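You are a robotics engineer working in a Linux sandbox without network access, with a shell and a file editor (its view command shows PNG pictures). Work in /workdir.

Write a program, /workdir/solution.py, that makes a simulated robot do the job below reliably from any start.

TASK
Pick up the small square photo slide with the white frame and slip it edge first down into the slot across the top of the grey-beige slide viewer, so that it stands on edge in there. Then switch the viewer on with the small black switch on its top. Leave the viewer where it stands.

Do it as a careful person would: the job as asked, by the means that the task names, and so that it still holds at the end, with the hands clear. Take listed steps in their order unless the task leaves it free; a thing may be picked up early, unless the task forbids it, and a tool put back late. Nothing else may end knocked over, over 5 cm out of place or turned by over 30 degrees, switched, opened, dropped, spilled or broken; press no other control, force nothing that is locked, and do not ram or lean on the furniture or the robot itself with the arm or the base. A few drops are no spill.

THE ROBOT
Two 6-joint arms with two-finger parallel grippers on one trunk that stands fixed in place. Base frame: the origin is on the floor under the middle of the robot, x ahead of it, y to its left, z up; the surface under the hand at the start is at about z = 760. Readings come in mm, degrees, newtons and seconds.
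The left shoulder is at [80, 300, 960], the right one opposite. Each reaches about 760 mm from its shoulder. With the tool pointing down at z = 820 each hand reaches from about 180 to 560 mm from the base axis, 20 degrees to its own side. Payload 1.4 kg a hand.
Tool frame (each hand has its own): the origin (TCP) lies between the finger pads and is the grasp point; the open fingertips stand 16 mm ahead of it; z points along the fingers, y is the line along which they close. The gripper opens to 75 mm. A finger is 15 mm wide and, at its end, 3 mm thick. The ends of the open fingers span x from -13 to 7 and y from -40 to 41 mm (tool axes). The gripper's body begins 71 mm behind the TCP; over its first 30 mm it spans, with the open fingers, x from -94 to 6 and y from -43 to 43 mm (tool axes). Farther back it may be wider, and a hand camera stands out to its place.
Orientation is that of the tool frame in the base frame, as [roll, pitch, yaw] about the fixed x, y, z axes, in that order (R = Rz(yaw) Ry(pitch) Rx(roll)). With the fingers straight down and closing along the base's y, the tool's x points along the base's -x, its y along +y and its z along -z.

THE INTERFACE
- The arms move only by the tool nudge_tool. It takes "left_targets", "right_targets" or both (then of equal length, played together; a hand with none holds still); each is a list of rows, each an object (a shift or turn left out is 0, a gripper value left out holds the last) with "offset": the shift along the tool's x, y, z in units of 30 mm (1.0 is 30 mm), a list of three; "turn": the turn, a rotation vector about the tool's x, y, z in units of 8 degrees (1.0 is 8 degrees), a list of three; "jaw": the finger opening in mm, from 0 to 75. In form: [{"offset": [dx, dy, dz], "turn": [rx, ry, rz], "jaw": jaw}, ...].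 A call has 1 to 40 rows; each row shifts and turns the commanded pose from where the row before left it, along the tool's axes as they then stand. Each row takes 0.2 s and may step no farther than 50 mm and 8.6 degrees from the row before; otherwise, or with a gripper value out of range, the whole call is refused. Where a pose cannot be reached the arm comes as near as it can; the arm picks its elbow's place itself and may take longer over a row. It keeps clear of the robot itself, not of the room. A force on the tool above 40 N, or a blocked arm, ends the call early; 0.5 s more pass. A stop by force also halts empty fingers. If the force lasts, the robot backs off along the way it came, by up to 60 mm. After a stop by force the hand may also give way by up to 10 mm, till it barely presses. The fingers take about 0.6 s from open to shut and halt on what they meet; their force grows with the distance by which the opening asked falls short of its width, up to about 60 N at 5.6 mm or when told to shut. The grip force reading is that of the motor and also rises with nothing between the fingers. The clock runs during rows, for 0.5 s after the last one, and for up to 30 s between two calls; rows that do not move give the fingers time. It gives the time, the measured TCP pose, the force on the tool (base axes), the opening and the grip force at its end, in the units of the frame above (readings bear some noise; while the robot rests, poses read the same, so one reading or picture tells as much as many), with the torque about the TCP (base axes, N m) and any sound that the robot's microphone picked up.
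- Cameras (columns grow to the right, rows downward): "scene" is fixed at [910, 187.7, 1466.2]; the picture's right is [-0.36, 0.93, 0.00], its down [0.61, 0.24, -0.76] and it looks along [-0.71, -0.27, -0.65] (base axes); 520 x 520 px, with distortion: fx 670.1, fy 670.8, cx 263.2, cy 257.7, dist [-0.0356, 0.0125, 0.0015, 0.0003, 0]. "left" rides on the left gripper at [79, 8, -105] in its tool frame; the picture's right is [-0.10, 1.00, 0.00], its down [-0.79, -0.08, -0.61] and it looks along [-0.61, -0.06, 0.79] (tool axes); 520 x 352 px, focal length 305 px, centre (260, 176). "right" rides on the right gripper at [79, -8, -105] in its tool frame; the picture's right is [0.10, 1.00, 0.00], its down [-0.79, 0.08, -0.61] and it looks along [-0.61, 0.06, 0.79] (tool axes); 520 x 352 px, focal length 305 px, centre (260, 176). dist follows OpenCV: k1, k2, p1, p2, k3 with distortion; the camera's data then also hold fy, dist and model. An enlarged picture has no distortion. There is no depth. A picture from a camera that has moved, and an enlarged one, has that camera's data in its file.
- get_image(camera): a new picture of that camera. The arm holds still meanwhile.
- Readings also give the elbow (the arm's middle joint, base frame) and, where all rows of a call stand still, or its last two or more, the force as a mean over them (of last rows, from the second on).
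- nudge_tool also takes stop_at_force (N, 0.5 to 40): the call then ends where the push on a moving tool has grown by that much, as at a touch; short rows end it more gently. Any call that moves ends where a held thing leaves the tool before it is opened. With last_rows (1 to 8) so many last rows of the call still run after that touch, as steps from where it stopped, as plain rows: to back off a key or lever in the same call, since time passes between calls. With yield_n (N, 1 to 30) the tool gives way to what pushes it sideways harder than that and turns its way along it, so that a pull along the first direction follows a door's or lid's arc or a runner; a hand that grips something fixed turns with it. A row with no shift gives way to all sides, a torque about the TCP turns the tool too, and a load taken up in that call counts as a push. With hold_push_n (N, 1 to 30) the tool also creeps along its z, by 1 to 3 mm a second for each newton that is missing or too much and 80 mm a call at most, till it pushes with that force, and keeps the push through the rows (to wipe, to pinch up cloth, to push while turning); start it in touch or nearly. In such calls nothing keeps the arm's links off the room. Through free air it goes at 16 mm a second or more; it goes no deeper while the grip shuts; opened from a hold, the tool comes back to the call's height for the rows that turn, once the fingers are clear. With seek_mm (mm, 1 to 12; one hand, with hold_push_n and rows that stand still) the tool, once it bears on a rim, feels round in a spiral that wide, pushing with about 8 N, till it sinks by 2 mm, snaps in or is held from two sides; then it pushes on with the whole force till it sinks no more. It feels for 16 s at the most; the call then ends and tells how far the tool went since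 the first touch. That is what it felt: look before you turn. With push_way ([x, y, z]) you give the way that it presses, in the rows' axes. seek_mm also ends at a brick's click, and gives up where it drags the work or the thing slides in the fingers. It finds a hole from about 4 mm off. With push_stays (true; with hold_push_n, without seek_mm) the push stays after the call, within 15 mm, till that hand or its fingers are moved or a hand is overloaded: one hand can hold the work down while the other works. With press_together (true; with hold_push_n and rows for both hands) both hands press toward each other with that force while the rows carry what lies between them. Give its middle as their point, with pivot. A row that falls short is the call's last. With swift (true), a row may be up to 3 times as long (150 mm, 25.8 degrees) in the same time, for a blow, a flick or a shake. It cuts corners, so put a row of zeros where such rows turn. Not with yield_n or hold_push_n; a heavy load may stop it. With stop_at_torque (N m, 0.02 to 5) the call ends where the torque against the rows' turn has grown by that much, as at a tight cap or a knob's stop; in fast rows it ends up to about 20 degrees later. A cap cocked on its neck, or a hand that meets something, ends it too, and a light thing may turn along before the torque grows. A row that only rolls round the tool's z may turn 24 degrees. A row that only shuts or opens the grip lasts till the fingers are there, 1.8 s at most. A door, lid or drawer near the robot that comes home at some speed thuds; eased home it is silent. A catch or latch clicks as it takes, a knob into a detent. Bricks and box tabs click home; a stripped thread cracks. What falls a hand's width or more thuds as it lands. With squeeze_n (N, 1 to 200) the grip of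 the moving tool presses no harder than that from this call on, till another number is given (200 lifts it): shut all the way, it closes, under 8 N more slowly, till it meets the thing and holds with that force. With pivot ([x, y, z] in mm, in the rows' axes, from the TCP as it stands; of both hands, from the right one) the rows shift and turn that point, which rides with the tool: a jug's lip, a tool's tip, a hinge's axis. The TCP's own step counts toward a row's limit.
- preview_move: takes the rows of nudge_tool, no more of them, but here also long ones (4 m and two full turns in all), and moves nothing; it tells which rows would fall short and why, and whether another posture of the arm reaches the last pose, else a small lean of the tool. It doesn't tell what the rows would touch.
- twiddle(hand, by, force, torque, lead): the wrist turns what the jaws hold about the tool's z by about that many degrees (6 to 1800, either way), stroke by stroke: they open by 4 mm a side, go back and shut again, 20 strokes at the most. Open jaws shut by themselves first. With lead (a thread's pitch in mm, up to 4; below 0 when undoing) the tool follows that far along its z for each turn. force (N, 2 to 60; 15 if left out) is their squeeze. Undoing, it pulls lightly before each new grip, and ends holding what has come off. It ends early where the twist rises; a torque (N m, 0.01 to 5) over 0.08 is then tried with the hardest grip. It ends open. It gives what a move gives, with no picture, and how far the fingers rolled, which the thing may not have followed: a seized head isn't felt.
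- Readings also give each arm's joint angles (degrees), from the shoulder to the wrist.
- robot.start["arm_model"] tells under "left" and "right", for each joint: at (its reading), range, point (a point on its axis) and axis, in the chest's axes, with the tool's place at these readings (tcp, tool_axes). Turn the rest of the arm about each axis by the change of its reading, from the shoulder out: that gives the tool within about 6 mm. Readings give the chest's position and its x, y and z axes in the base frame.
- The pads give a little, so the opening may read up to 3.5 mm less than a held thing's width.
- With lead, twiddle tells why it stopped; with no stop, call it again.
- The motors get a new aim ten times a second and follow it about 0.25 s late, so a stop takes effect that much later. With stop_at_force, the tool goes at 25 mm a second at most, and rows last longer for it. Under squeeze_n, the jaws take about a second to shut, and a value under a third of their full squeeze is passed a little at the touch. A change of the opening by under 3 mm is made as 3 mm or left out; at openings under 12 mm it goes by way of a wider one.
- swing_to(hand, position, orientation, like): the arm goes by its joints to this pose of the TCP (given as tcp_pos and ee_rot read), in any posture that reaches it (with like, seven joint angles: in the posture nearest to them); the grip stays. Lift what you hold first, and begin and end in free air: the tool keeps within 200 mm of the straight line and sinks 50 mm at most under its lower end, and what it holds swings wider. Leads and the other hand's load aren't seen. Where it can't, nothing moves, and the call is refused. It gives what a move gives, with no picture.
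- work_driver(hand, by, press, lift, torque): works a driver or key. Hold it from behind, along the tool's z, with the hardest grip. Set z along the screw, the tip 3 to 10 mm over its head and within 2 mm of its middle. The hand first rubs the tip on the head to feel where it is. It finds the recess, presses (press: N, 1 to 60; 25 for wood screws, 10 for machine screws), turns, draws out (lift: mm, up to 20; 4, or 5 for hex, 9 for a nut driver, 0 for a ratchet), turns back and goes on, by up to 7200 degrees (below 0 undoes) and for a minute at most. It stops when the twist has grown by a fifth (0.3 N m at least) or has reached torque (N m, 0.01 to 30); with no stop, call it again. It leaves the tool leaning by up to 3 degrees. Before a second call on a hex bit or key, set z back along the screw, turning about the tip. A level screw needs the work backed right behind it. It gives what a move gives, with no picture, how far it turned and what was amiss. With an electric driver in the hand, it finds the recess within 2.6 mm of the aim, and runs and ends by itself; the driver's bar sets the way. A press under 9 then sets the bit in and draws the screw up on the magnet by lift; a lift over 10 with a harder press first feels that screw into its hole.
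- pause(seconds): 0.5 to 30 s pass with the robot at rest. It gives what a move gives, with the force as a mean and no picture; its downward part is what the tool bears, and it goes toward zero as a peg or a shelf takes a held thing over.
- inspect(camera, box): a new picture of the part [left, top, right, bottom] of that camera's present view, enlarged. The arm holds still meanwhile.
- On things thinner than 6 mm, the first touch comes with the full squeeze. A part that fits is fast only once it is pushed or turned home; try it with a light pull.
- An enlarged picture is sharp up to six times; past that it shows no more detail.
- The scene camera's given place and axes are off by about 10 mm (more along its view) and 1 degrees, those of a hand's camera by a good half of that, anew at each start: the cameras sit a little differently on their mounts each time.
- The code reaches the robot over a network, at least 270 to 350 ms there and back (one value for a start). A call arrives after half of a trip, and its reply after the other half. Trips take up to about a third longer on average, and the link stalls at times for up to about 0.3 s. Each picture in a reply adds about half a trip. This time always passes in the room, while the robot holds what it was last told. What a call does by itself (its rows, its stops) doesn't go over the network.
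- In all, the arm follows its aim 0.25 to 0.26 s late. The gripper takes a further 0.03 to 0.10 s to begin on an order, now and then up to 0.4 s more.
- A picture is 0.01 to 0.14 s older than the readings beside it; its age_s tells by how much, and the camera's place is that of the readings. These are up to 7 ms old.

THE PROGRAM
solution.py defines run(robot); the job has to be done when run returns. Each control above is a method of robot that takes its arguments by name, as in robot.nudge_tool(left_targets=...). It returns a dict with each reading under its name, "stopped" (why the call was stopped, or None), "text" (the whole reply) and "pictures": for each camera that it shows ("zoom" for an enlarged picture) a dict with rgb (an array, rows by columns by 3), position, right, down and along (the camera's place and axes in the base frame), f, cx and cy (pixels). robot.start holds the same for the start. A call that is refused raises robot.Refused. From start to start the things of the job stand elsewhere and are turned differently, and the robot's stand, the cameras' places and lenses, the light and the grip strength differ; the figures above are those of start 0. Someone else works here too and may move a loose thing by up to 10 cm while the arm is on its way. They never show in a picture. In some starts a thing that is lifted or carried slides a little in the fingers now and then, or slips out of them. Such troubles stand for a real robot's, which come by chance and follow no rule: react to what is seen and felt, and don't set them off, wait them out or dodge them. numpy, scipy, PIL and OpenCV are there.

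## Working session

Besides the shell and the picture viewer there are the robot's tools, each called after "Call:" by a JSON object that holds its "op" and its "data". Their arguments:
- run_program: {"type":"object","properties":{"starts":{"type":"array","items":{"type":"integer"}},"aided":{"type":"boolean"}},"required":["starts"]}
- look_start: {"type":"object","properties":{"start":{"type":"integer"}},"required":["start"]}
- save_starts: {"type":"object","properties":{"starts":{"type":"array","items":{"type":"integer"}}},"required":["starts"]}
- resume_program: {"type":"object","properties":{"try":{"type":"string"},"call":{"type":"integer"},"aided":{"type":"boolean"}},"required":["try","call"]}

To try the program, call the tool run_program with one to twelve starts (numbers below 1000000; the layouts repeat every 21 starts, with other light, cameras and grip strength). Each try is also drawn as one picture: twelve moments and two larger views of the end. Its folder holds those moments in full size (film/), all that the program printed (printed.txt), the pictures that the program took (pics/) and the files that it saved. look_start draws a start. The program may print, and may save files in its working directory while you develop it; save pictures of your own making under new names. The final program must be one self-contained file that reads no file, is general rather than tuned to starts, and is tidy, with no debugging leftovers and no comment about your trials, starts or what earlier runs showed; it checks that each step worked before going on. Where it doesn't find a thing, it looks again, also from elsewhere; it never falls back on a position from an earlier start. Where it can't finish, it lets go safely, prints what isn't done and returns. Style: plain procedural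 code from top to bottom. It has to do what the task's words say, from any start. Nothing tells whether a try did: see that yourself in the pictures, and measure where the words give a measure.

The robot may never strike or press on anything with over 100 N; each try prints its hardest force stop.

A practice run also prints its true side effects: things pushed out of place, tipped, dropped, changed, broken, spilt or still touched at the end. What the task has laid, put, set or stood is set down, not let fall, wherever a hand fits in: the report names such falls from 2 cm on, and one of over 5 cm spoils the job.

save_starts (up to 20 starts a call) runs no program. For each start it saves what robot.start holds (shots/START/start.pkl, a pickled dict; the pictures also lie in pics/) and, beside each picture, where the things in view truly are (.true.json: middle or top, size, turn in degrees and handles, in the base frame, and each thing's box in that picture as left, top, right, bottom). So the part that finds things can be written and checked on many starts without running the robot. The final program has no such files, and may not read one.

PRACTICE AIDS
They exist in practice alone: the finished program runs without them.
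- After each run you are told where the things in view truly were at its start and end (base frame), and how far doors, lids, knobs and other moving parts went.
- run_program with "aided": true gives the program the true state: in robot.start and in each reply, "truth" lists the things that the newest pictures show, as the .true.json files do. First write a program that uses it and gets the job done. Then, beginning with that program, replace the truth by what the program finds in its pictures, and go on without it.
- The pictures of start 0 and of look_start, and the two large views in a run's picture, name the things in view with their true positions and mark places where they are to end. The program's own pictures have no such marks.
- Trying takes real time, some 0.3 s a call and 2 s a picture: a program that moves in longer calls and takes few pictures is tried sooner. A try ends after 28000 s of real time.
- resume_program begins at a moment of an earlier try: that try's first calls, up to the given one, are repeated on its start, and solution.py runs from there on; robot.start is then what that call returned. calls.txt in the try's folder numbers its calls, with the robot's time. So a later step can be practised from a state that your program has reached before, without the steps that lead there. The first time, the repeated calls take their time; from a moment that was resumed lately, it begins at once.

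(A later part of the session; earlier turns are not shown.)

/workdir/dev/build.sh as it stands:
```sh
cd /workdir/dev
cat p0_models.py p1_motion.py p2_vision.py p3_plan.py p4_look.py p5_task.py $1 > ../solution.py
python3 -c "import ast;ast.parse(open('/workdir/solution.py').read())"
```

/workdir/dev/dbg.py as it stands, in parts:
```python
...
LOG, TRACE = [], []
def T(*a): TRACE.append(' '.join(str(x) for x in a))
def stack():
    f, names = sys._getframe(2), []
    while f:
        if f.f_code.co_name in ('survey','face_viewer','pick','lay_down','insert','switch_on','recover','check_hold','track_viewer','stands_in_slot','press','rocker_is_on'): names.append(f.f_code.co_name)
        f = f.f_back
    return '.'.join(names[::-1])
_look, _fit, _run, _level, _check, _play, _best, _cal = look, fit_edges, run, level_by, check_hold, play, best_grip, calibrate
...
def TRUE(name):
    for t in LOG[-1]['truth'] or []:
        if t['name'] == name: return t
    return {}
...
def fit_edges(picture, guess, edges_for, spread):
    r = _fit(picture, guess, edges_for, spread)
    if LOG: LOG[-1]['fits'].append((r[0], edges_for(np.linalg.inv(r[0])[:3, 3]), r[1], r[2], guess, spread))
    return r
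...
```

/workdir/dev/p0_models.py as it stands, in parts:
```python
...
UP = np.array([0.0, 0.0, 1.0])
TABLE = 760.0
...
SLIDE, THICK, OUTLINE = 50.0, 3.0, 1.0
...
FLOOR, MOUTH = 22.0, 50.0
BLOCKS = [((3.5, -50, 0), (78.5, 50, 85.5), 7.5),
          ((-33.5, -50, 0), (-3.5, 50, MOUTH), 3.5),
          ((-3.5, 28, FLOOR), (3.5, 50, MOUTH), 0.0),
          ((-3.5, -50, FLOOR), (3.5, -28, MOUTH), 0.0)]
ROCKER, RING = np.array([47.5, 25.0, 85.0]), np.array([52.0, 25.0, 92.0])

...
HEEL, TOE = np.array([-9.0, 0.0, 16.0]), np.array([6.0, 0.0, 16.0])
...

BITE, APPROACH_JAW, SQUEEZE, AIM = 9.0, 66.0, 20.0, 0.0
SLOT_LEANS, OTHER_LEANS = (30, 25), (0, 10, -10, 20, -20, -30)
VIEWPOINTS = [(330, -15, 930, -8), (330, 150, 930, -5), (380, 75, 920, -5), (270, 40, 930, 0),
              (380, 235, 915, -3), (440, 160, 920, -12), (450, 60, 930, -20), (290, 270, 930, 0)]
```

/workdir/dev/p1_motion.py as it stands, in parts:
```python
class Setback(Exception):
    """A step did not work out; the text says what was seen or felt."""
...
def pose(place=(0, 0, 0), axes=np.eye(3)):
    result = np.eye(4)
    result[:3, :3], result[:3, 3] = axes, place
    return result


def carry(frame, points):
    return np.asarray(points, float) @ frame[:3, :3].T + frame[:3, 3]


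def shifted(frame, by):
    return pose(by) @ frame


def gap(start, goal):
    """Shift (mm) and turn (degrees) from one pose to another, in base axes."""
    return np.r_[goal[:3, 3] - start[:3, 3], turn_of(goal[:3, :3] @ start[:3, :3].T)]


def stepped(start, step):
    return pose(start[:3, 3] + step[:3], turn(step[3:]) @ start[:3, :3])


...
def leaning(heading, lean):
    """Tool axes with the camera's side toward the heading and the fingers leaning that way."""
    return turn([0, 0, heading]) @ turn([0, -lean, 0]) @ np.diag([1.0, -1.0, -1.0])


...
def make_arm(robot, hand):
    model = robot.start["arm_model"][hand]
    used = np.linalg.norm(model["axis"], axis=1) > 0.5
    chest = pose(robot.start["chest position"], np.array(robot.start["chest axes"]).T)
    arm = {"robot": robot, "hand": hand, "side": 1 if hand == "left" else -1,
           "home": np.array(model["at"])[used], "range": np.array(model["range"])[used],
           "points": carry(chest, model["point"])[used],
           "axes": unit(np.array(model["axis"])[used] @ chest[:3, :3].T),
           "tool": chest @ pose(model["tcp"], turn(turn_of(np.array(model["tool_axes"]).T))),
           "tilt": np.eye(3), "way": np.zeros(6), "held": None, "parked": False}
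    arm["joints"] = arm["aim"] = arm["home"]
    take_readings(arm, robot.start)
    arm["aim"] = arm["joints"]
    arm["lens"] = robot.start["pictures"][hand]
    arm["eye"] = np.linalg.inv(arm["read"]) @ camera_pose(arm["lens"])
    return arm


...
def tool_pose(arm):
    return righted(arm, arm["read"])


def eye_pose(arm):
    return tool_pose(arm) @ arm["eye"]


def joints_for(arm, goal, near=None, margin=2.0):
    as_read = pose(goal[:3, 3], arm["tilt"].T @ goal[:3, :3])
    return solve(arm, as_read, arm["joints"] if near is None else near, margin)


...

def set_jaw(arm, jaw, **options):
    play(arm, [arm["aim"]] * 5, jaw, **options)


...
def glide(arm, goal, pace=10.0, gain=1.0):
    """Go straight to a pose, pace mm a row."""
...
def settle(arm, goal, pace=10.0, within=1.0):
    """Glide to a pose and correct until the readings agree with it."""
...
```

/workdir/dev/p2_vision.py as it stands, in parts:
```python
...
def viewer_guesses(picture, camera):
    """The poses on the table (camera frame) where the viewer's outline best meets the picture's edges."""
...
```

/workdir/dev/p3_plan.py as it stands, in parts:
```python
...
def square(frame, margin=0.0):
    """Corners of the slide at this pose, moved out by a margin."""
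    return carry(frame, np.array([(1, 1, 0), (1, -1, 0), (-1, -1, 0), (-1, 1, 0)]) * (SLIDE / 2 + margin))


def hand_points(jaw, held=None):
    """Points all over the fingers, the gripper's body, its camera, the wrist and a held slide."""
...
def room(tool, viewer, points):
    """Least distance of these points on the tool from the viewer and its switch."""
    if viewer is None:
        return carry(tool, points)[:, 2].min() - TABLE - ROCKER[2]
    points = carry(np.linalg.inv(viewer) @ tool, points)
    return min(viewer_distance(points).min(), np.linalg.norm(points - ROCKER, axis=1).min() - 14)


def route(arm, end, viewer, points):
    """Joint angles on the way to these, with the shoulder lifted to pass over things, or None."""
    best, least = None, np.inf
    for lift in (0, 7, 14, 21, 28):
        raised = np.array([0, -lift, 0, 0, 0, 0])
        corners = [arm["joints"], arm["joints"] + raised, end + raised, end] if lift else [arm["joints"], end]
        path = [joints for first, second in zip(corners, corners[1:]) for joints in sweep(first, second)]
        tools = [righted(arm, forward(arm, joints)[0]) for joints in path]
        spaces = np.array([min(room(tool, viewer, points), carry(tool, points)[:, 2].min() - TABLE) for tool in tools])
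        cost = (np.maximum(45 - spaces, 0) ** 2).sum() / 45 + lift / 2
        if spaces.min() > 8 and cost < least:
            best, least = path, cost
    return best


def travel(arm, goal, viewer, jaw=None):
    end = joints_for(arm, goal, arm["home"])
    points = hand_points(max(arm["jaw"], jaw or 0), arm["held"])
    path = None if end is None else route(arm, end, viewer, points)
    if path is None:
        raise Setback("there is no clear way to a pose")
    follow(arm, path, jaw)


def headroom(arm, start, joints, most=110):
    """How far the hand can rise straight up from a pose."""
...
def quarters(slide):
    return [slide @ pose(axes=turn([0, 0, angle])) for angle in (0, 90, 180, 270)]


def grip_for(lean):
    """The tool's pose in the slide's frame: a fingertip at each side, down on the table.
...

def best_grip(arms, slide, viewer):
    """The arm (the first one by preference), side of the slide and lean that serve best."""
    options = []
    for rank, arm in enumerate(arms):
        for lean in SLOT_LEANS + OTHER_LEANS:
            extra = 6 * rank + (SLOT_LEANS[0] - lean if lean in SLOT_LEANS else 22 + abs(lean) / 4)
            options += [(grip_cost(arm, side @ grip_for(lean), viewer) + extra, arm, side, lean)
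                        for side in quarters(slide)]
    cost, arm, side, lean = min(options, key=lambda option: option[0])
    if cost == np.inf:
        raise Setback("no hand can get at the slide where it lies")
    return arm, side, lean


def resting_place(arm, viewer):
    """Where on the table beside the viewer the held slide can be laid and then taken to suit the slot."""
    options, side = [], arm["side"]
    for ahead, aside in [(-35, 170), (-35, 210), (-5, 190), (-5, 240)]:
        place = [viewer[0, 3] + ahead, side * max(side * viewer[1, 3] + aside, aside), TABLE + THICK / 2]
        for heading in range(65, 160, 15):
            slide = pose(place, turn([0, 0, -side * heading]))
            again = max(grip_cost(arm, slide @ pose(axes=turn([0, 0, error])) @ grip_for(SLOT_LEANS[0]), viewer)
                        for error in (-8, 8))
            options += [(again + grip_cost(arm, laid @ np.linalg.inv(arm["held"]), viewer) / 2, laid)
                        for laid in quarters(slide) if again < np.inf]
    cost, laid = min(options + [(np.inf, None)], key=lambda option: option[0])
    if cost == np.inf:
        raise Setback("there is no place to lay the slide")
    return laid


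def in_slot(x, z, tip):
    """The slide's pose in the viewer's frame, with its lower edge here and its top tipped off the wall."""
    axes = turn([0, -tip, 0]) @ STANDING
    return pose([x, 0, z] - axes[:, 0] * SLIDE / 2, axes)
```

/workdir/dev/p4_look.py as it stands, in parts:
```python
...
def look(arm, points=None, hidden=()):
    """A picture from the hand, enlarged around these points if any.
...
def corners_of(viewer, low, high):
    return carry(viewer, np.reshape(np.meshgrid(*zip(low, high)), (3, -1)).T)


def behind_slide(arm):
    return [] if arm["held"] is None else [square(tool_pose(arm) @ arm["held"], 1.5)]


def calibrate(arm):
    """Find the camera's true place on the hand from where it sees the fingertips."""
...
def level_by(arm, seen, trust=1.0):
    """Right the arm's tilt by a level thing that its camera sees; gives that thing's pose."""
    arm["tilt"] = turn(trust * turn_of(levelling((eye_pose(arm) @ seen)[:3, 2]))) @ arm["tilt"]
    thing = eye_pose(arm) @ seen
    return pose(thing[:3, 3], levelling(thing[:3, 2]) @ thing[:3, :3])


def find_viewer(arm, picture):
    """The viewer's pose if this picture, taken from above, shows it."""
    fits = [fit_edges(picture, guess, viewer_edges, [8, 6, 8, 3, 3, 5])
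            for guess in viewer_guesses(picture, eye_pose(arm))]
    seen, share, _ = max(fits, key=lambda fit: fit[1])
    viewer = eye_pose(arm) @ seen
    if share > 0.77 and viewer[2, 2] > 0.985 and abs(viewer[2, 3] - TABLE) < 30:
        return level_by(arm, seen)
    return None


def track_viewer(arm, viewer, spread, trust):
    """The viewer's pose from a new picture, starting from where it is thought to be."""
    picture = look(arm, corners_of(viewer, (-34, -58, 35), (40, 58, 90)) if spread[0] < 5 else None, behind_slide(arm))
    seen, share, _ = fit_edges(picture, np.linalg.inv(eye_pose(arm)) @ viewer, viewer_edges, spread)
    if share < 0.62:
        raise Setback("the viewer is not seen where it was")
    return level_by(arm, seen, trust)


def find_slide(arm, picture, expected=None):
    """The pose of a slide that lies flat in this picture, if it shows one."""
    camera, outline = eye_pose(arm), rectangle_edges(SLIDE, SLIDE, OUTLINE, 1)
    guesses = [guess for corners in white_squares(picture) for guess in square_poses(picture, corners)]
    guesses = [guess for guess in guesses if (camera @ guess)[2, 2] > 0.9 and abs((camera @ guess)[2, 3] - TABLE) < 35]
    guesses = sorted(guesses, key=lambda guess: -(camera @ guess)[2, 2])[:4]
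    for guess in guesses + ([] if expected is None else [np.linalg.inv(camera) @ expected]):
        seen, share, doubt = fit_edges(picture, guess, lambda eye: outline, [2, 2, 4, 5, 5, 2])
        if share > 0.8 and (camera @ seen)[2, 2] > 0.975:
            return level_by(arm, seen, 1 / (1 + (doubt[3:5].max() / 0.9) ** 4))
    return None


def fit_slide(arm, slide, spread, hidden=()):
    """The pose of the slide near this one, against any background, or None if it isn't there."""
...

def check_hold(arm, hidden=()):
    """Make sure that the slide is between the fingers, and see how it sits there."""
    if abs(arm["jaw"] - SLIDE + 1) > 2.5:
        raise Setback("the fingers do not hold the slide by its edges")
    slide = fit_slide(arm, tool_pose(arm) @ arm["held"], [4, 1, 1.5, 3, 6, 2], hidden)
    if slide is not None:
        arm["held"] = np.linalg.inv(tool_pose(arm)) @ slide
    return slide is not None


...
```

View /workdir/pics/a.png

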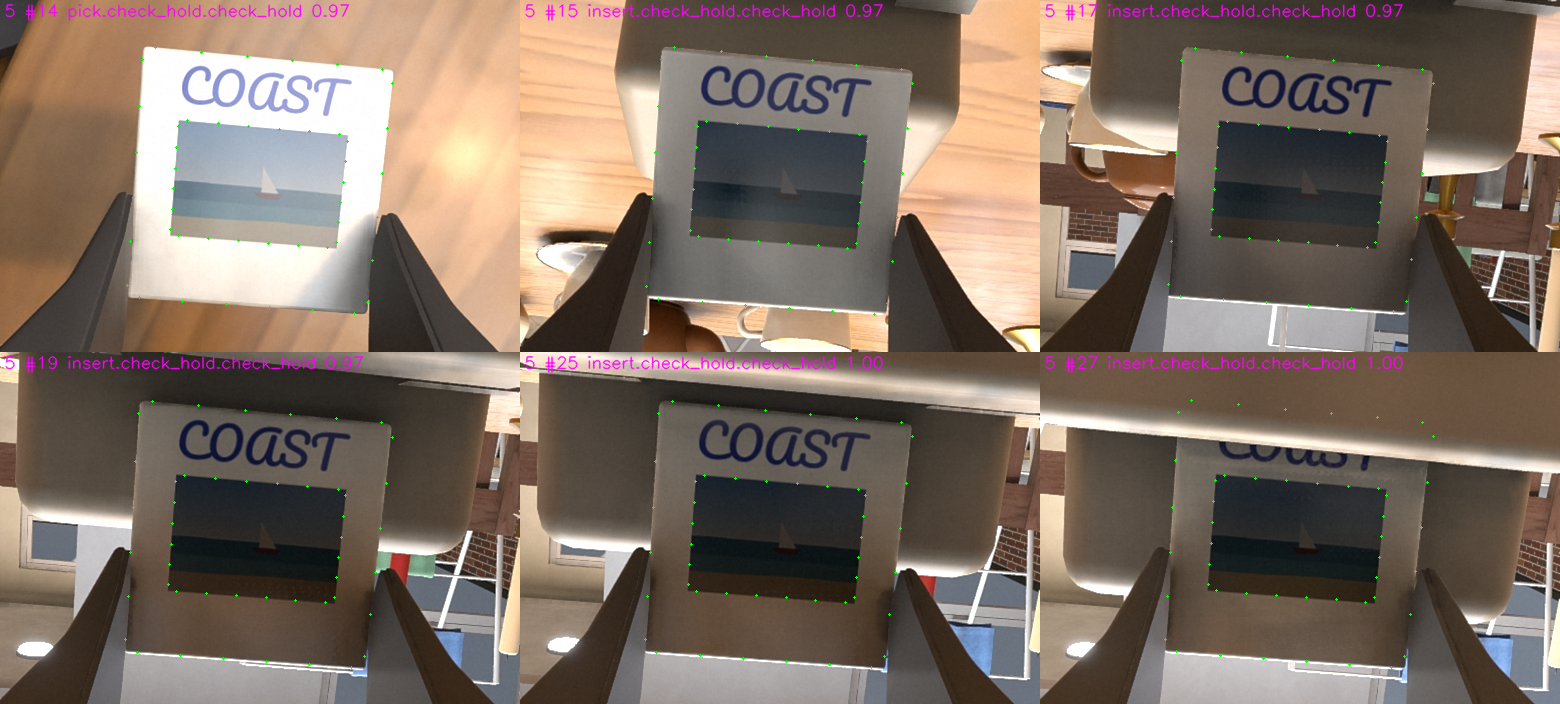

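```bash
cd /workdir/dev; cp p4_look.py old_p4.py; cp p5_task.py old_p5.py; python3 - <<'EOF'
s=open('p1_motion.py').read()
s=s.replace('''"way": np.zeros(6), "held": None, "parked": False}''','''"way": np.zeros(6), "held": None, "viewer": None, "parked": False}''')
s=s.replace('''def set_jaw(''','''def ease_off(arm, aim):
    """Take back a push by returning to the joint aims from before it."""
    play(arm, list(np.linspace(arm["aim"], aim, 5)[1:]))


def set_jaw(''')
open('p1_motion.py','w').write(s)

s=open('p3_plan.py').read()
s=s.replace("def route(arm, end, viewer, points):","def route(arm, end, points):")
s=s.replace("""        spaces = np.array([min(room(tool, viewer, points), carry(tool, points)[:, 2].min() - TABLE) for tool in tools])
""","""        spaces = np.minimum([room(tool, arm["viewer"], points) for tool in tools],
                            [carry(tool, points)[:, 2].min() - TABLE for tool in tools])
""")
s=s.replace("def travel(arm, goal, viewer, jaw=None):","def travel(arm, goal, jaw=None):")
s=s.replace("route(arm, end, viewer, points)","route(arm, end, points)")
s=s.replace("""def resting_place(arm, viewer):
    \"\"\"Where on the table beside the viewer the held slide can be laid and then taken to suit the slot.\"\"\"
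    options, side = [], arm["side"]
""","""def resting_place(arm):
    \"\"\"Where on the table beside the viewer the held slide can be laid and then taken to suit the slot.\"\"\"
    options, side, viewer = [], arm["side"], arm["viewer"]
""")
s+='''

def holding_at(arm, x, z, tip):
    """The tool's pose that holds the slide so."""
    return arm["viewer"] @ in_slot(x, z, tip) @ np.linalg.inv(arm["held"])


def lower_edge(arm):
    """The two ends of the held slide's free edge, in the viewer's frame."""
    return square(np.linalg.inv(arm["viewer"]) @ tool_pose(arm) @ arm["held"])[:2]


def over_rocker(arm, lean, height):
    """The tool's pose with the fingers' lowest corner this high over the rocker's raised end."""
    axes = leaning(180, lean)
    return arm["viewer"] @ pose(PRESS + height * UP - axes @ TOE, axes)
'''
open('p3_plan.py','w').write(s)

s=open('p4_look.py').read()
a=s.index('def find_viewer'); b=s.index('def find_slide')
s=s[:a]+'''def find_viewer(arm, picture):
    """Whether this picture, taken from above, shows the viewer; if so the arm keeps its pose."""
    fits = [fit_edges(picture, guess, viewer_edges, [8, 6, 8, 3, 3, 5])
            for guess in viewer_guesses(picture, eye_pose(arm))]
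    seen, share, _ = max(fits, key=lambda fit: fit[1])
    viewer = eye_pose(arm) @ seen
    if share < 0.77 or viewer[2, 2] < 0.985 or abs(viewer[2, 3] - TABLE) > 30:
        return False
    arm["viewer"] = level_by(arm, seen)
    return True


def track_viewer(arm, spread, trust):
    """Measure the viewer anew, starting from where it is thought to be."""
    viewer = arm["viewer"]
    part = corners_of(viewer, (-34, -58, 35), (40, 58, 90)) if spread[0] < 5 else None
    picture = look(arm, part, behind_slide(arm) or [square(viewer @ in_slot(-1, FLOOR + 20, 0))])
    seen, share, _ = fit_edges(picture, np.linalg.inv(eye_pose(arm)) @ viewer, viewer_edges, spread)
    if share < 0.62:
        raise Setback("the viewer is not seen where it was")
    arm["viewer"] = level_by(arm, seen, trust)


'''+s[b:]
s=s.replace("behind_slide(arm) or [square(viewer @ in_slot(-1, FLOOR + 20, 0))]","behind_slide(arm) or [corners_of(viewer, (-6, -27, MOUTH), (3, 27, 74))]")
a=s.index('def check_hold')
s=s[:a]+'''def rear_block(arm):
    return [corners_of(arm["viewer"], *BLOCKS[1][:2])]


def check_hold(arm, hidden=(), lit=False):
    """Make sure that the slide is between the fingers, and see how it sits there.

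    In shade a picture shows shifts of the slide well, but its tipping only when that is large.
    """
    if abs(arm["jaw"] - SLIDE + 1) > 2.5:
        raise Setback("the fingers do not hold the slide by its edges")
    expected = tool_pose(arm) @ arm["held"]
    slide = fit_slide(arm, expected, [4, 1, 1.5, 3, 6, 2], hidden)
    if slide is not None:
        change = gap(np.eye(4), np.linalg.inv(expected) @ slide)
        if not lit and abs(change[2]) < 2 and abs(change[4]) < 6:
            change[2:5] = 0
        arm["held"] = arm["held"] @ stepped(np.eye(4), change)


def stands_in_slot(arm):
    seated = arm["viewer"] @ in_slot(0, FLOOR, 0)
    slide = fit_slide(arm, seated, [2, 2, 1.5, 1, 4, 2], rear_block(arm))
    return slide is not None and np.abs(gap(slide, seated)[:3]).max() < 5


def rocker_is_on(arm):
    """True or False as the rocker's white O shows it; None if that isn't seen."""
    picture = look(arm, corners_of(arm["viewer"], ROCKER - [18, 18, 0], ROCKER + [18, 18, 12]))
    stretch = ring_stretch(picture, np.linalg.inv(arm["viewer"]) @ eye_pose(arm))
    return None if stretch is None else stretch > 1.0
'''
open('p4_look.py','w').write(s)

s=open('p0_models.py').read()
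s=s.replace("ROCKER, RING = np.array([47.5, 25.0, 85.0]), np.array([52.0, 25.0, 92.0])","ROCKER, PRESS, RING = np.array([(47.5, 25, 85), (38.5, 25, 93), (52, 25, 92)])")
s=s.replace("9.0, 66.0, 20.0, 0.0","9.0, 66.0, 20.0, 0.5")
open('p0_models.py','w').write(s)
EOF
cat > p5_task.py <<'EOF'


# ---------------------------------------------------------------- the job's steps

def rise(arm):
    """Take the hand straight up out of the things on the table."""
    tool = tool_pose(arm)
    height = headroom(arm, tool, arm["joints"], int(np.clip(TABLE + 125 - tool[2, 3], 0, 110)))
    if height:
        glide(arm, shifted(tool, height * UP), pace=12)


def park(arm):
    if not arm["parked"]:
        travel(arm, pose([300, 380 * arm["side"], 930], leaning(180, 0)))
        arm["parked"] = True


def take_turn(arms, arm):
    """Put this arm first, with the other one out of its way."""
    if arm is not arms[0]:
        arm["viewer"] = arms[0]["viewer"]
        arms.reverse()
    park(arms[1])


def survey(arm, want_slide=True):
    """Look over the table until the viewer and the lying slide have been seen; gives the slide or None."""
    found, slide = False, None
    for x, y, z, lean in VIEWPOINTS:
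        goal = pose([x, y * arm["side"], z], leaning(180, lean))
        if joints_for(arm, goal, arm["home"]) is None:
            continue
        travel(arm, goal, 75 if arm["held"] is None else None)
        picture = look(arm, hidden=behind_slide(arm))
        seen = find_viewer(arm, picture)
        found = found or seen
        if want_slide and (slide is None or seen):
            lying = find_slide(arm, picture)
            slide = slide if lying is None else lying
        if found and (slide is not None or not want_slide):
            break
    if not found:
        raise Setback("the viewer was not found")
    return slide


def face_viewer(arm):
    """Bring an empty hand before the viewer and measure it with that hand's own camera."""
    for lean in (-22, -32):
        goal = arm["viewer"] @ pose([-75, 0, 155], leaning(180, lean))
        if joints_for(arm, goal, arm["home"]) is not None:
            travel(arm, goal, 75)
            if find_viewer(arm, look(arm)):
                return
    survey(arm, want_slide=False)


def pick(arm, slide, lean):
    """Come down on the slide, looking again at each stage, and lift it by two edges."""
    grip, points, viewer = grip_for(lean), hand_points(APPROACH_JAW), arm["viewer"]
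    height = top = headroom(arm, slide @ grip, joints_for(arm, slide @ grip, arm["home"]))
    travel(arm, shifted(slide @ grip, top * UP), APPROACH_JAW)
    for stage in range(12):
        seen = find_slide(arm, look(arm, square(slide, 6 + height / 4 if stage else 45)), slide if stage else None)
        if seen is None or np.linalg.norm((seen - slide)[:2, 3]) > (12 if stage else 45):
            raise Setback("the slide is not where it was")
        seen = min(quarters(seen), key=lambda side: np.linalg.norm(gap(side, slide)[3:]))
        viewer, slide = seen @ np.linalg.inv(slide) @ viewer, seen
        if room(slide @ grip, viewer, points) < 4:
            raise Setback("the viewer is too near for this grip")
        miss = gap(tool_pose(arm), slide @ grip)
        aligned = np.abs(miss[:2]).max() < 2.5 and np.abs(miss[3:]).max() < 1.5
        if height <= 0 and aligned and miss[2] > -1.0:
            break
        if height <= 6 and aligned:
            height = 0
            glide(arm, shifted(tool_pose(arm), (miss[2] - 4) * UP), pace=4)
        else:
            height = min(top, 30) if height > 30 and not stage else 6
            settle(arm, shifted(slide @ grip, height * UP), within=0.8 + height / 15)
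    else:
        raise Setback("the fingers did not come down beside the slide")
    arm["held"] = np.linalg.inv(tool_pose(arm)) @ slide
    set_jaw(arm, 0, squeeze_n=SQUEEZE)
    check_hold(arm, lit=True)
    glide(arm, shifted(tool_pose(arm), 15 * UP), pace=5)
    rise(arm)
    check_hold(arm, lit=True)


def let_go(arm):
    arm["held"] = None
    set_jaw(arm, APPROACH_JAW - 4)


def lay_down(arm):
    """Set the held slide on the table, where and how it can be taken to suit the slot."""
    laid = resting_place(arm)
    goal = laid @ np.linalg.inv(arm["held"])
    travel(arm, shifted(goal, headroom(arm, goal, joints_for(arm, goal, arm["home"]), 60) * UP))
    check_hold(arm, lit=True)
    goal = laid @ np.linalg.inv(arm["held"])
    settle(arm, shifted(goal, 18 * UP), within=2.0)
    for _ in range(8):
        height = arm["read"][2, 3]
        glide(arm, shifted(tool_pose(arm), -5 * UP), pace=3)
        if arm["read"][2, 3] > height - 1.0 and height < goal[2, 3] + 10:
            break
    let_go(arm)
    rise(arm)


def present(arm):
    """Bring the held slide upright before the viewer's wall."""
    travel(arm, holding_at(arm, -45, 105, -22))
    check_hold(arm)
    try:
        track_viewer(arm, [8, 8, 8, 2, 2, 4], 1.0)
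    except Setback:
        survey(arm, want_slide=False)
        travel(arm, holding_at(arm, -45, 105, -22))
        track_viewer(arm, [8, 8, 8, 2, 2, 4], 1.0)
    settle(arm, holding_at(arm, -18, 72, 0), within=2.0)
    check_hold(arm)
    track_viewer(arm, [3, 3, 3, 1, 0.6, 1.5], 0.8)


def sight_slot(arm):
    check_hold(arm, rear_block(arm))
    track_viewer(arm, [2, 2, 2, 0.5, 0.3, 0.7], 0.5)
    return lower_edge(arm)


def enter_slot(arm):
    """Line the slide's edge up with the slot and start it in; if it meets the rim, try nearer the wall."""
    for aim in (AIM, AIM + 1.5, AIM + 3):
        settle(arm, holding_at(arm, aim - 4, MOUTH + 7, 2), pace=6)
        for _ in range(6):
            ends = sight_slot(arm)
            if np.abs(ends[:, 0] - aim).max() < 1.2 and abs(ends[:, 1].mean()) < 1.2 and ends[0, 2] < MOUTH + 6:
                break
            settle(arm, holding_at(arm, aim, MOUTH + 3.5, 2), pace=4, within=0.8)
        above = arm["aim"]
        glide(arm, holding_at(arm, aim, MOUTH - 10, 2), pace=3)
        if sight_slot(arm)[:, 2].max() < MOUTH - 3:
            return
        ease_off(arm, above)
    raise Setback("the slide did not go into the slot")


def seat(arm):
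    """Lower the slide down the slot, which guides it, as far as the fingers may go, and let go."""
    toe = carry(np.linalg.inv(arm["viewer"]) @ tool_pose(arm), TOE)
    edge = lower_edge(arm).mean(axis=0)
    depth = min(edge[2] - FLOOR, toe[2] - MOUTH - 2)
    goal = shifted(tool_pose(arm), arm["viewer"][:3, :3] @ [-0.7, -edge[1] / 2, -depth])
    for _ in range(3):
        if gap(tool_pose(arm), goal)[2] < -2.5:
            glide(arm, goal, pace=4)
    let_go(arm)
    glide(arm, shifted(tool_pose(arm), arm["viewer"][:3, :3] @ [-20, 0, 30]))
    rise(arm)


def recover(arm):
    """Bring the hand up, and empty, after a setback."""
    if abs(arm["jaw"] - SLIDE + 1) > 2.5:
        arm["held"] = None
    rise(arm)
    if arm["held"] is not None:
        lay_down(arm)


def load_viewer(arms):
    """Get the slide into the slot, starting over from a fresh look after each setback."""
    for _ in range(10):
        arm = arms[0]
        try:
            recover(arm)
            take_turn(arms, arm)
            slide = survey(arm)
            if slide is None:
                face_viewer(arm)
                if stands_in_slot(arm):
                    return
                take_turn(arms, arms[1])
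                raise Setback("the slide was not found")
            viewer = arm["viewer"]
            chosen, slide, lean = best_grip(arms, slide, viewer)
            if chosen is not arm:
                arm = chosen
                take_turn(arms, arm)
                face_viewer(arm)
                slide = arm["viewer"] @ np.linalg.inv(viewer) @ slide
            tilt = arm["tilt"]
            pick(arm, slide, lean)
            if lean not in SLOT_LEANS:
                lay_down(arm)
                continue
            arm["tilt"] = tilt
            present(arm)
            enter_slot(arm)
            seat(arm)
            face_viewer(arm)
            if stands_in_slot(arm):
                return
            raise Setback("the slide is not seen standing in the slot")
        except Setback as setback:
            print("Looking again:", setback)
    raise Setback("the slide could not be put into the slot")


def press_rocker(arm, lean):
    """Push the rocker's raised end down with the shut fingers; tells whether it clicked."""
    settle(arm, over_rocker(arm, lean, 8))
    track_viewer(arm, [2, 2, 2, 1, 1, 1], 0.5)
    settle(arm, over_rocker(arm, lean, 4), within=0.8)
    above, resting = arm["aim"], arm["force"][2]
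    for _ in range(18):
        glide(arm, shifted(tool_pose(arm), -6 * UP), pace=3)
        clicked = "click" in arm["reply"]["text"]
        if clicked or arm["force"][2] > max(resting, 0) + 30:
            break
    ease_off(arm, above)
    settle(arm, over_rocker(arm, lean, 30), within=3.0)
    return clicked


def switch_on(arms):
    """Press the rocker until it is seen to be on, or has clicked where its mark can't be seen."""
    for attempt in range(4):
        try:
            for arm in arms:
                arm["viewer"] = arms[0]["viewer"]
            options = [(arm, lean) for lean in (-20, -30, -40, -50) for arm in arms
                       if joints_for(arm, over_rocker(arm, lean, 30), arm["home"], margin=15.0) is not None]
            if not options:
                raise Setback("no hand reaches the switch")
            arm, lean = options[attempt // 2 % len(options)]
            rise(arms[0])
            take_turn(arms, arm)
            face_viewer(arm)
            travel(arm, over_rocker(arm, lean, 30), 0)
            track_viewer(arm, [4, 4, 4, 1.5, 1.5, 2], 0.8)
            if rocker_is_on(arm) and attempt:
                return
            clicked = press_rocker(arm, lean)
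            track_viewer(arm, [4, 4, 4, 1.5, 1.5, 2], 0.8)
            seen_on = rocker_is_on(arm)
            if seen_on or (clicked and seen_on is None):
                return
            raise Setback("the switch did not flip")
        except Setback as setback:
            print("Looking again:", setback)
    raise Setback("the switch could not be pressed")


def run(robot):
    arms = [make_arm(robot, hand) for hand in ("right", "left")]
    left_to_do = ["the slide is not in the slot", "the viewer is not switched on"]
    try:
        for arm in arms:
            calibrate(arm)
        load_viewer(arms)
        left_to_do.pop(0)
        switch_on(arms)
        print("Done: the slide stands in the slot and the viewer is on.")
    except (Setback, robot.Refused) as setback:
        print("Not done:", " and ".join(left_to_do) + ":", setback)
    try:
        recover(arms[0])
        park(arms[0])
    except (Setback, robot.Refused) as setback:
        print("The hand could not be taken clear:", setback)
EOF
python3 - <<'EOF'
s=open('/workdir/dev/dbg.py').read()
s=s.replace("('survey','face_viewer','pick','lay_down','insert','switch_on','recover','check_hold','track_viewer','stands_in_slot','press','rocker_is_on')","('survey','face_viewer','pick','lay_down','present','enter_slot','seat','switch_on','recover','check_hold','track_viewer','stands_in_slot','press_rocker','rocker_is_on')")
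s=s.replace("names.append(f.f_code.co_name)","names.append(f.f_code.co_name) if f.f_code.co_name not in names else 0")
a=s.index('def check_hold'); b=s.index('def best_grip')
s=s[:a]+'''def check_hold(arm, hidden=(), lit=False):
    old = arm['held']; _check(arm, hidden, lit)
    f = max(LOG[-1]['fits'], key=lambda f: f[2])
    T('     ', [round(float(f[2]), 2) for f in LOG[-1]['fits']], 'held change', gap(np.eye(4), np.linalg.inv(old) @ arm['held']), 'raw', gap(np.eye(4), np.linalg.inv(f[4]) @ f[0])[2:5])
_stands, _ring, _press, _edge = stands_in_slot, ring_stretch, press_rocker, sight_slot
def stands_in_slot(arm):
    r = _stands(arm); f = max(LOG[-1]['fits'], key=lambda f: f[2])
    T('     ', [round(float(f[2]), 2) for f in LOG[-1]['fits']], r, gap(np.eye(4), np.linalg.inv(f[4]) @ f[0])); return r
def ring_stretch(p, c):
    r = _ring(p, c); T('      ring', r); return r
def press_rocker(arm, lean):
    T('press', arm['hand'], lean); return _press(arm, lean)
def sight_slot(arm):
    r = _edge(arm); s, v = TRUE('photo slide'), TRUE('slide viewer')
    if s and v: T('      EDGE est %.1f %.1f %.1f true' % tuple(r.mean(0)), '%.1f %.1f %.1f' % (s['centre'][0] + 25 * np.sin(np.radians(s['tilt'] - 90)) - v['centre'][0] + 22.5, s['centre'][1] - v['centre'][1], s['centre'][2] - 785))
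    return r
def play(arm, aims, jaw=None, **options):
    try: _play(arm, aims, jaw, **options)
    except Setback as e:
        T('STOP', stack(), e, 't', arm['reply'].get('time'), arm['read'][:3, 3], arm['jaw']); raise
    finally:
        heard = [l for l in arm['reply']['text'].split('\\n') if 'heard' in l]
        if heard: T('HEARD', stack(), heard, 't', arm['reply'].get('time'))
        if 'press_rocker' in stack(): T('      toe', carry(np.linalg.inv(arm['viewer']) @ tool_pose(arm), TOE), 'F', arm['force'])
'''+s[b:]
open('/workdir/dev/dbg.py','w').write(s)
EOF
sh build.sh dbg.py; cd ..; python3 -c "import solution" && echo ok
```

```text
ok
```

Call:
{"op": "run_program", "data": {"starts": [4,2,18,0], "aided": true}}

```text
start 4: the program ran to its end; ended at 99 s after 73 calls; force stops 0; side effects: none; picture: runs/019_start4/film.png
truly, at the start (base frame, mm): photo slide middle [384.0, -172.0, 761.0], turned 122.0 degrees; slide viewer switch middle [469.0, 95.0, 849.0], turned to -0.0 degrees (shut 0.0, open 24.0); slide viewer middle [443.0, 70.0, 802.0], turned 90.0 degrees; battery tester button middle [620.0, 380.0, 784.0], slid to -0.0 (shut 0.0, open 2.0); rechargeable battery middle [630.0, 280.0, 767.0], turned -105.0 degrees; rechargeable battery middle [630.0, 320.0, 767.0], turned 90.0 degrees; battery tester middle [640.0, 400.0, 773.0], turned -90.0 degrees; money jar lid middle [699.0, -320.0, 898.0], turned to -0.0 degrees (shut 0.0, open 110.0); coin middle [638.0, -446.0, 761.0], turned -30.0 degrees; tin of metal polish middle [410.0, -590.0, 771.0], turned -90.0 degrees; counting money jar middle [705.0, -320.0, 830.0], turned -90.0 degrees; coin middle [671.0, -410.0, 761.0], turned -30.0 degrees; money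 jar zero button middle [730.0, -320.0, 909.0], slid to -0.0 (shut 0.0, open 2.0); music box middle [630.0, -630.0, 795.0], turned -90.0 degrees
truly, at the end (base frame, mm): slide viewer switch middle [468.0, 95.0, 849.0], turned to 24.0 degrees (shut 0.0, open 24.0); tin of metal polish middle [410.0, -590.0, 771.0], turned -90.0 degrees; coin middle [590.0, -410.0, 761.0], turned -30.0 degrees; coin middle [595.0, -446.0, 761.0], turned -30.0 degrees; coin middle [585.0, -482.0, 761.0], turned -30.0 degrees; battery tester button middle [620.0, 380.0, 784.0], slid to -0.0 (shut 0.0, open 2.0); slide viewer middle [444.0, 70.0, 802.0], turned 90.0 degrees; coin middle [630.0, -410.0, 761.0], turned -30.0 degrees; rechargeable battery middle [630.0, 320.0, 767.0], turned 90.0 degrees; battery tester middle [640.0, 400.0, 773.0], turned -90.0 degrees; rechargeable battery middle [630.0, 280.0, 767.0], turned -105.0 degrees; coin middle [638.0, -446.0, 761.0], turned -30.0 degrees; coin middle [629.0, -482.0, 761.0], turned -30.0 degrees; money jar lid middle [699.0, -320.0, 898.0], turned to -0.0 degrees (shut 0.0, open 110.0); coin middle [671.0, -410.0, 761.0], turned -30.0 degrees; counting money jar middle [705.0, -320.0, 830.0], turned -90.0 degrees
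truly, parts that move: slide viewer switch turns from 0 (shut) to 24 (open) degrees: -0 at the start, -0 to 24 on the way, 24 at the end; battery tester button slides from 0 (shut) to 2 (open) mm: -0 at the start, -0 to -0 on the way, -0 at the end; money jar lid turns from 0 (shut) to 110 (open) degrees: -0 at the start, -0 to -0 on the way, -0 at the end; money jar zero button slides from 0 (shut) to 2 (open) mm: -0 at the start, -0 to -0 on the way, -0 at the end
grip right 121 30 at [ 379.  -165.5]
Done: the slide stands in the slot and the viewer is on.

start 2: the program ran to its end; ended at 108 s after 76 calls; force stops 0; side effects: none; picture: runs/019_start2/film.png
truly, at the start (base frame, mm): photo slide middle [340.0, 4.0, 761.0], turned 9.0 degrees; slide viewer slot top [421.0, 20.0, 782.0], turned 90.0 degrees; slide viewer switch middle [469.0, 45.0, 849.0], turned to -0.0 degrees (shut 0.0, open 24.0); battery tester button middle [620.0, 330.0, 784.0], slid to -0.0 (shut 0.0, open 2.0); rechargeable battery middle [630.0, 270.0, 767.0], turned 90.0 degrees; rechargeable battery middle [630.0, 230.0, 767.0], turned -105.0 degrees; battery tester middle [640.0, 350.0, 773.0], turned -90.0 degrees; slide viewer middle [443.0, 20.0, 802.0], turned 90.0 degrees; counting money jar middle [705.0, -370.0, 830.0], turned -90.0 degrees; coin middle [585.0, -532.0, 761.0], turned -30.0 degrees; lever nutcracker middle [650.0, 630.0, 794.0], turned -90.0 degrees
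truly, at the end (base frame, mm): photo slide middle [422.0, 21.0, 807.0], turned -180.0 degrees; slide viewer slot top [422.0, 20.0, 782.0], turned 90.0 degrees; slide viewer switch middle [468.0, 45.0, 849.0], turned to 24.0 degrees (shut 0.0, open 24.0); tin of metal polish middle [410.0, -640.0, 771.0], turned -90.0 degrees; coin middle [590.0, -460.0, 761.0], turned -30.0 degrees; battery tester button middle [620.0, 330.0, 784.0], slid to -0.0 (shut 0.0, open 2.0); coin middle [595.0, -496.0, 761.0], turned -30.0 degrees; battery tester middle [640.0, 350.0, 773.0], turned -90.0 degrees; lantern crank middle [430.0, 710.0, 794.0], turned to 0.0 degrees (shut 0.0, open 360.0); coin middle [630.0, -460.0, 761.0], turned -30.0 degrees; rechargeable battery middle [630.0, 270.0, 767.0], turned 90.0 degrees; coin middle [638.0, -496.0, 761.0], turned -30.0 degrees; rechargeable battery middle [630.0, 230.0, 767.0], turned -105.0 degrees; slide viewer middle [444.0, 20.0, 802.0], turned 90.0 degrees; coin middle [671.0, -460.0, 761.0], turned -30.0 degrees; counting money jar middle [705.0, -370.0, 830.0], turned -90.0 degrees
truly, parts that move: slide viewer switch turns from 0 (shut) to 24 (open) degrees: -0 at the start, -0 to 24 on the way, 24 at the end; battery tester button slides from 0 (shut) to 2 (open) mm: -0 at the start, -0 to -0 on the way, -0 at the end; money jar lid turns from 0 (shut) to 110 (open) degrees: -0 at the start, -0 to -0 on the way, -0 at the end; money jar zero button slides from 0 (shut) to 2 (open) mm: -0 at the start, -0 to -0 on the way, -0 at the end; lantern crank turns from 0 (shut) to 360 (open) degrees: 0 at the start, 0 to 0 on the way, 0 at the end
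grip left 11 30 at [339.8  11.5]
Done: the slide stands in the slot and the viewer is on.

start 18: the program ran to its end; ended at 131 s after 85 calls; force stops 0; side effects: none; picture: runs/019_start18/film.png
truly, at the start (base frame, mm): photo slide middle [376.0, 10.0, 761.0], turned 31.0 degrees; slide viewer switch middle [519.0, 45.0, 849.0], turned to -0.0 degrees (shut 0.0, open 24.0); battery tester button middle [670.0, 330.0, 784.0], slid to -0.0 (shut 0.0, open 2.0); rechargeable battery middle [680.0, 270.0, 767.0], turned 90.0 degrees; slide viewer middle [493.0, 20.0, 802.0], turned 90.0 degrees; rechargeable battery middle [680.0, 230.0, 767.0], turned -105.0 degrees; battery tester middle [690.0, 350.0, 773.0], turned -90.0 degrees; lantern crank middle [480.0, 710.0, 794.0], turned to 0.0 degrees (shut 0.0, open 360.0)
truly, at the end (base frame, mm): photo slide middle [472.0, 21.0, 807.0], turned -180.0 degrees; slide viewer switch middle [518.0, 45.0, 849.0], turned to 24.0 degrees (shut 0.0, open 24.0); battery tester button middle [670.0, 330.0, 784.0], slid to -0.0 (shut 0.0, open 2.0); lantern crank middle [480.0, 710.0, 794.0], turned to 0.0 degrees (shut 0.0, open 360.0); battery tester middle [690.0, 350.0, 773.0], turned -90.0 degrees; rechargeable battery middle [680.0, 270.0, 767.0], turned 90.0 degrees; slide viewer middle [494.0, 20.0, 802.0], turned 90.0 degrees; rechargeable battery middle [680.0, 230.0, 767.0], turned -105.0 degrees; lantern switch middle [431.0, 780.0, 809.0], turned to -0.0 degrees (shut 0.0, open 24.0); wind-up lantern middle [480.0, 780.0, 869.0], turned -90.0 degrees
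truly, parts that move: slide viewer switch turns from 0 (shut) to 24 (open) degrees: -0 at the start, -0 to 24 on the way, 24 at the end; battery tester button slides from 0 (shut) to 2 (open) mm: -0 at the start, -0 to -0 on the way, -0 at the end; lantern crank turns from 0 (shut) to 360 (open) degrees: 0 at the start, 0 to 0 on the way, 0 at the end; lantern switch turns from 0 (shut) to 24 (open) degrees: -0 at the start, -0 to -0 on the way, -0 at the end; money jar lid turns from 0 (shut) to 110 (open) degrees: -0 at the start, -0 to -0 on the way, -0 at the end; money jar zero button slides from 0 (shut) to 2 (open) mm: -0 at the start, -0 to -0 on the way, -0 at the end
grip right 306 30 at [373.9  15.5]
Looking again: a pose is out of the arm's reach
grip left 36 30 at [386.   26.5]
Looking again: the slide is not where it was
grip left 26 30 at [382.6   4.5]
Done: the slide stands in the slot and the viewer is on.

start 0: the program crashed; ended at 266 s after 193 calls; force stops 0; side effects: viewer was pushed out of place; picture: runs/019_start0/film.png
truly, at the start (base frame, mm): photo slide middle [422.0, -151.0, 761.0], turned -104.0 degrees; slide viewer slot top [471.0, 70.0, 782.0], turned 90.0 degrees; slide viewer switch middle [519.0, 95.0, 849.0], turned to -0.0 degrees (shut 0.0, open 24.0); slide viewer middle [493.0, 70.0, 802.0], turned 90.0 degrees; coin middle [640.0, -410.0, 761.0], turned -30.0 degrees; battery tester button middle [670.0, 380.0, 784.0], slid to -0.0 (shut 0.0, open 2.0); rechargeable battery middle [680.0, 320.0, 767.0], turned 90.0 degrees; rechargeable battery middle [680.0, 280.0, 767.0], turned -105.0 degrees; coin middle [680.0, -410.0, 761.0], turned -30.0 degrees; battery tester middle [690.0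, 400.0, 773.0], turned -90.0 degrees; counting money jar middle [755.0, -320.0, 830.0], turned -90.0 degrees
truly, at the end (base frame, mm): photo slide middle [382.0, 15.0, 807.0], turned -145.0 degrees; slide viewer switch middle [408.0, 65.0, 849.0], turned to -0.0 degrees (shut 0.0, open 24.0); slide viewer middle [401.0, 29.0, 802.0], turned 125.0 degrees; rechargeable battery middle [680.0, 280.0, 767.0], turned -105.0 degrees; rechargeable battery middle [680.0, 320.0, 767.0], turned 90.0 degrees; battery tester button middle [670.0, 380.0, 784.0], slid to -0.0 (shut 0.0, open 2.0); battery tester middle [690.0, 400.0, 773.0], turned -90.0 degrees
truly, parts that move: slide viewer switch turns from 0 (shut) to 24 (open) degrees: -0 at the start, -0 to 0.4 on the way, -0 at the end; battery tester button slides from 0 (shut) to 2 (open) mm: -0 at the start, -0 to -0 on the way, -0 at the end
grip right 75 30 at [ 412.1 -134.8]
Looking again: the switch did not flip
Looking again: the viewer is not seen where it was
Looking again: the viewer is not seen where it was
Looking again: a pose is out of the arm's reach
Traceback (most recent call last):
  File "solution.py", line 1040, in run
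    switch_on(arms)
    ~~~~~~~~~^^^^^^
  File "solution.py", line 1029, in switch_on
    raise Setback("the switch could not be pressed")
<run_path>.Setback: the switch could not be pressed

During handling of the above exception, another exception occurred:

Traceback (most recent call last):
  File "solution.py", line 1119, in run
    try: _run(Spy(robot))
         ~~~~^^^^^^^^^^^^
  File "solution.py", line 1042, in run
    except (Setback, robot.Refused) as setback:
TypeError: catching classes that do not inherit from BaseException is not allowed
```

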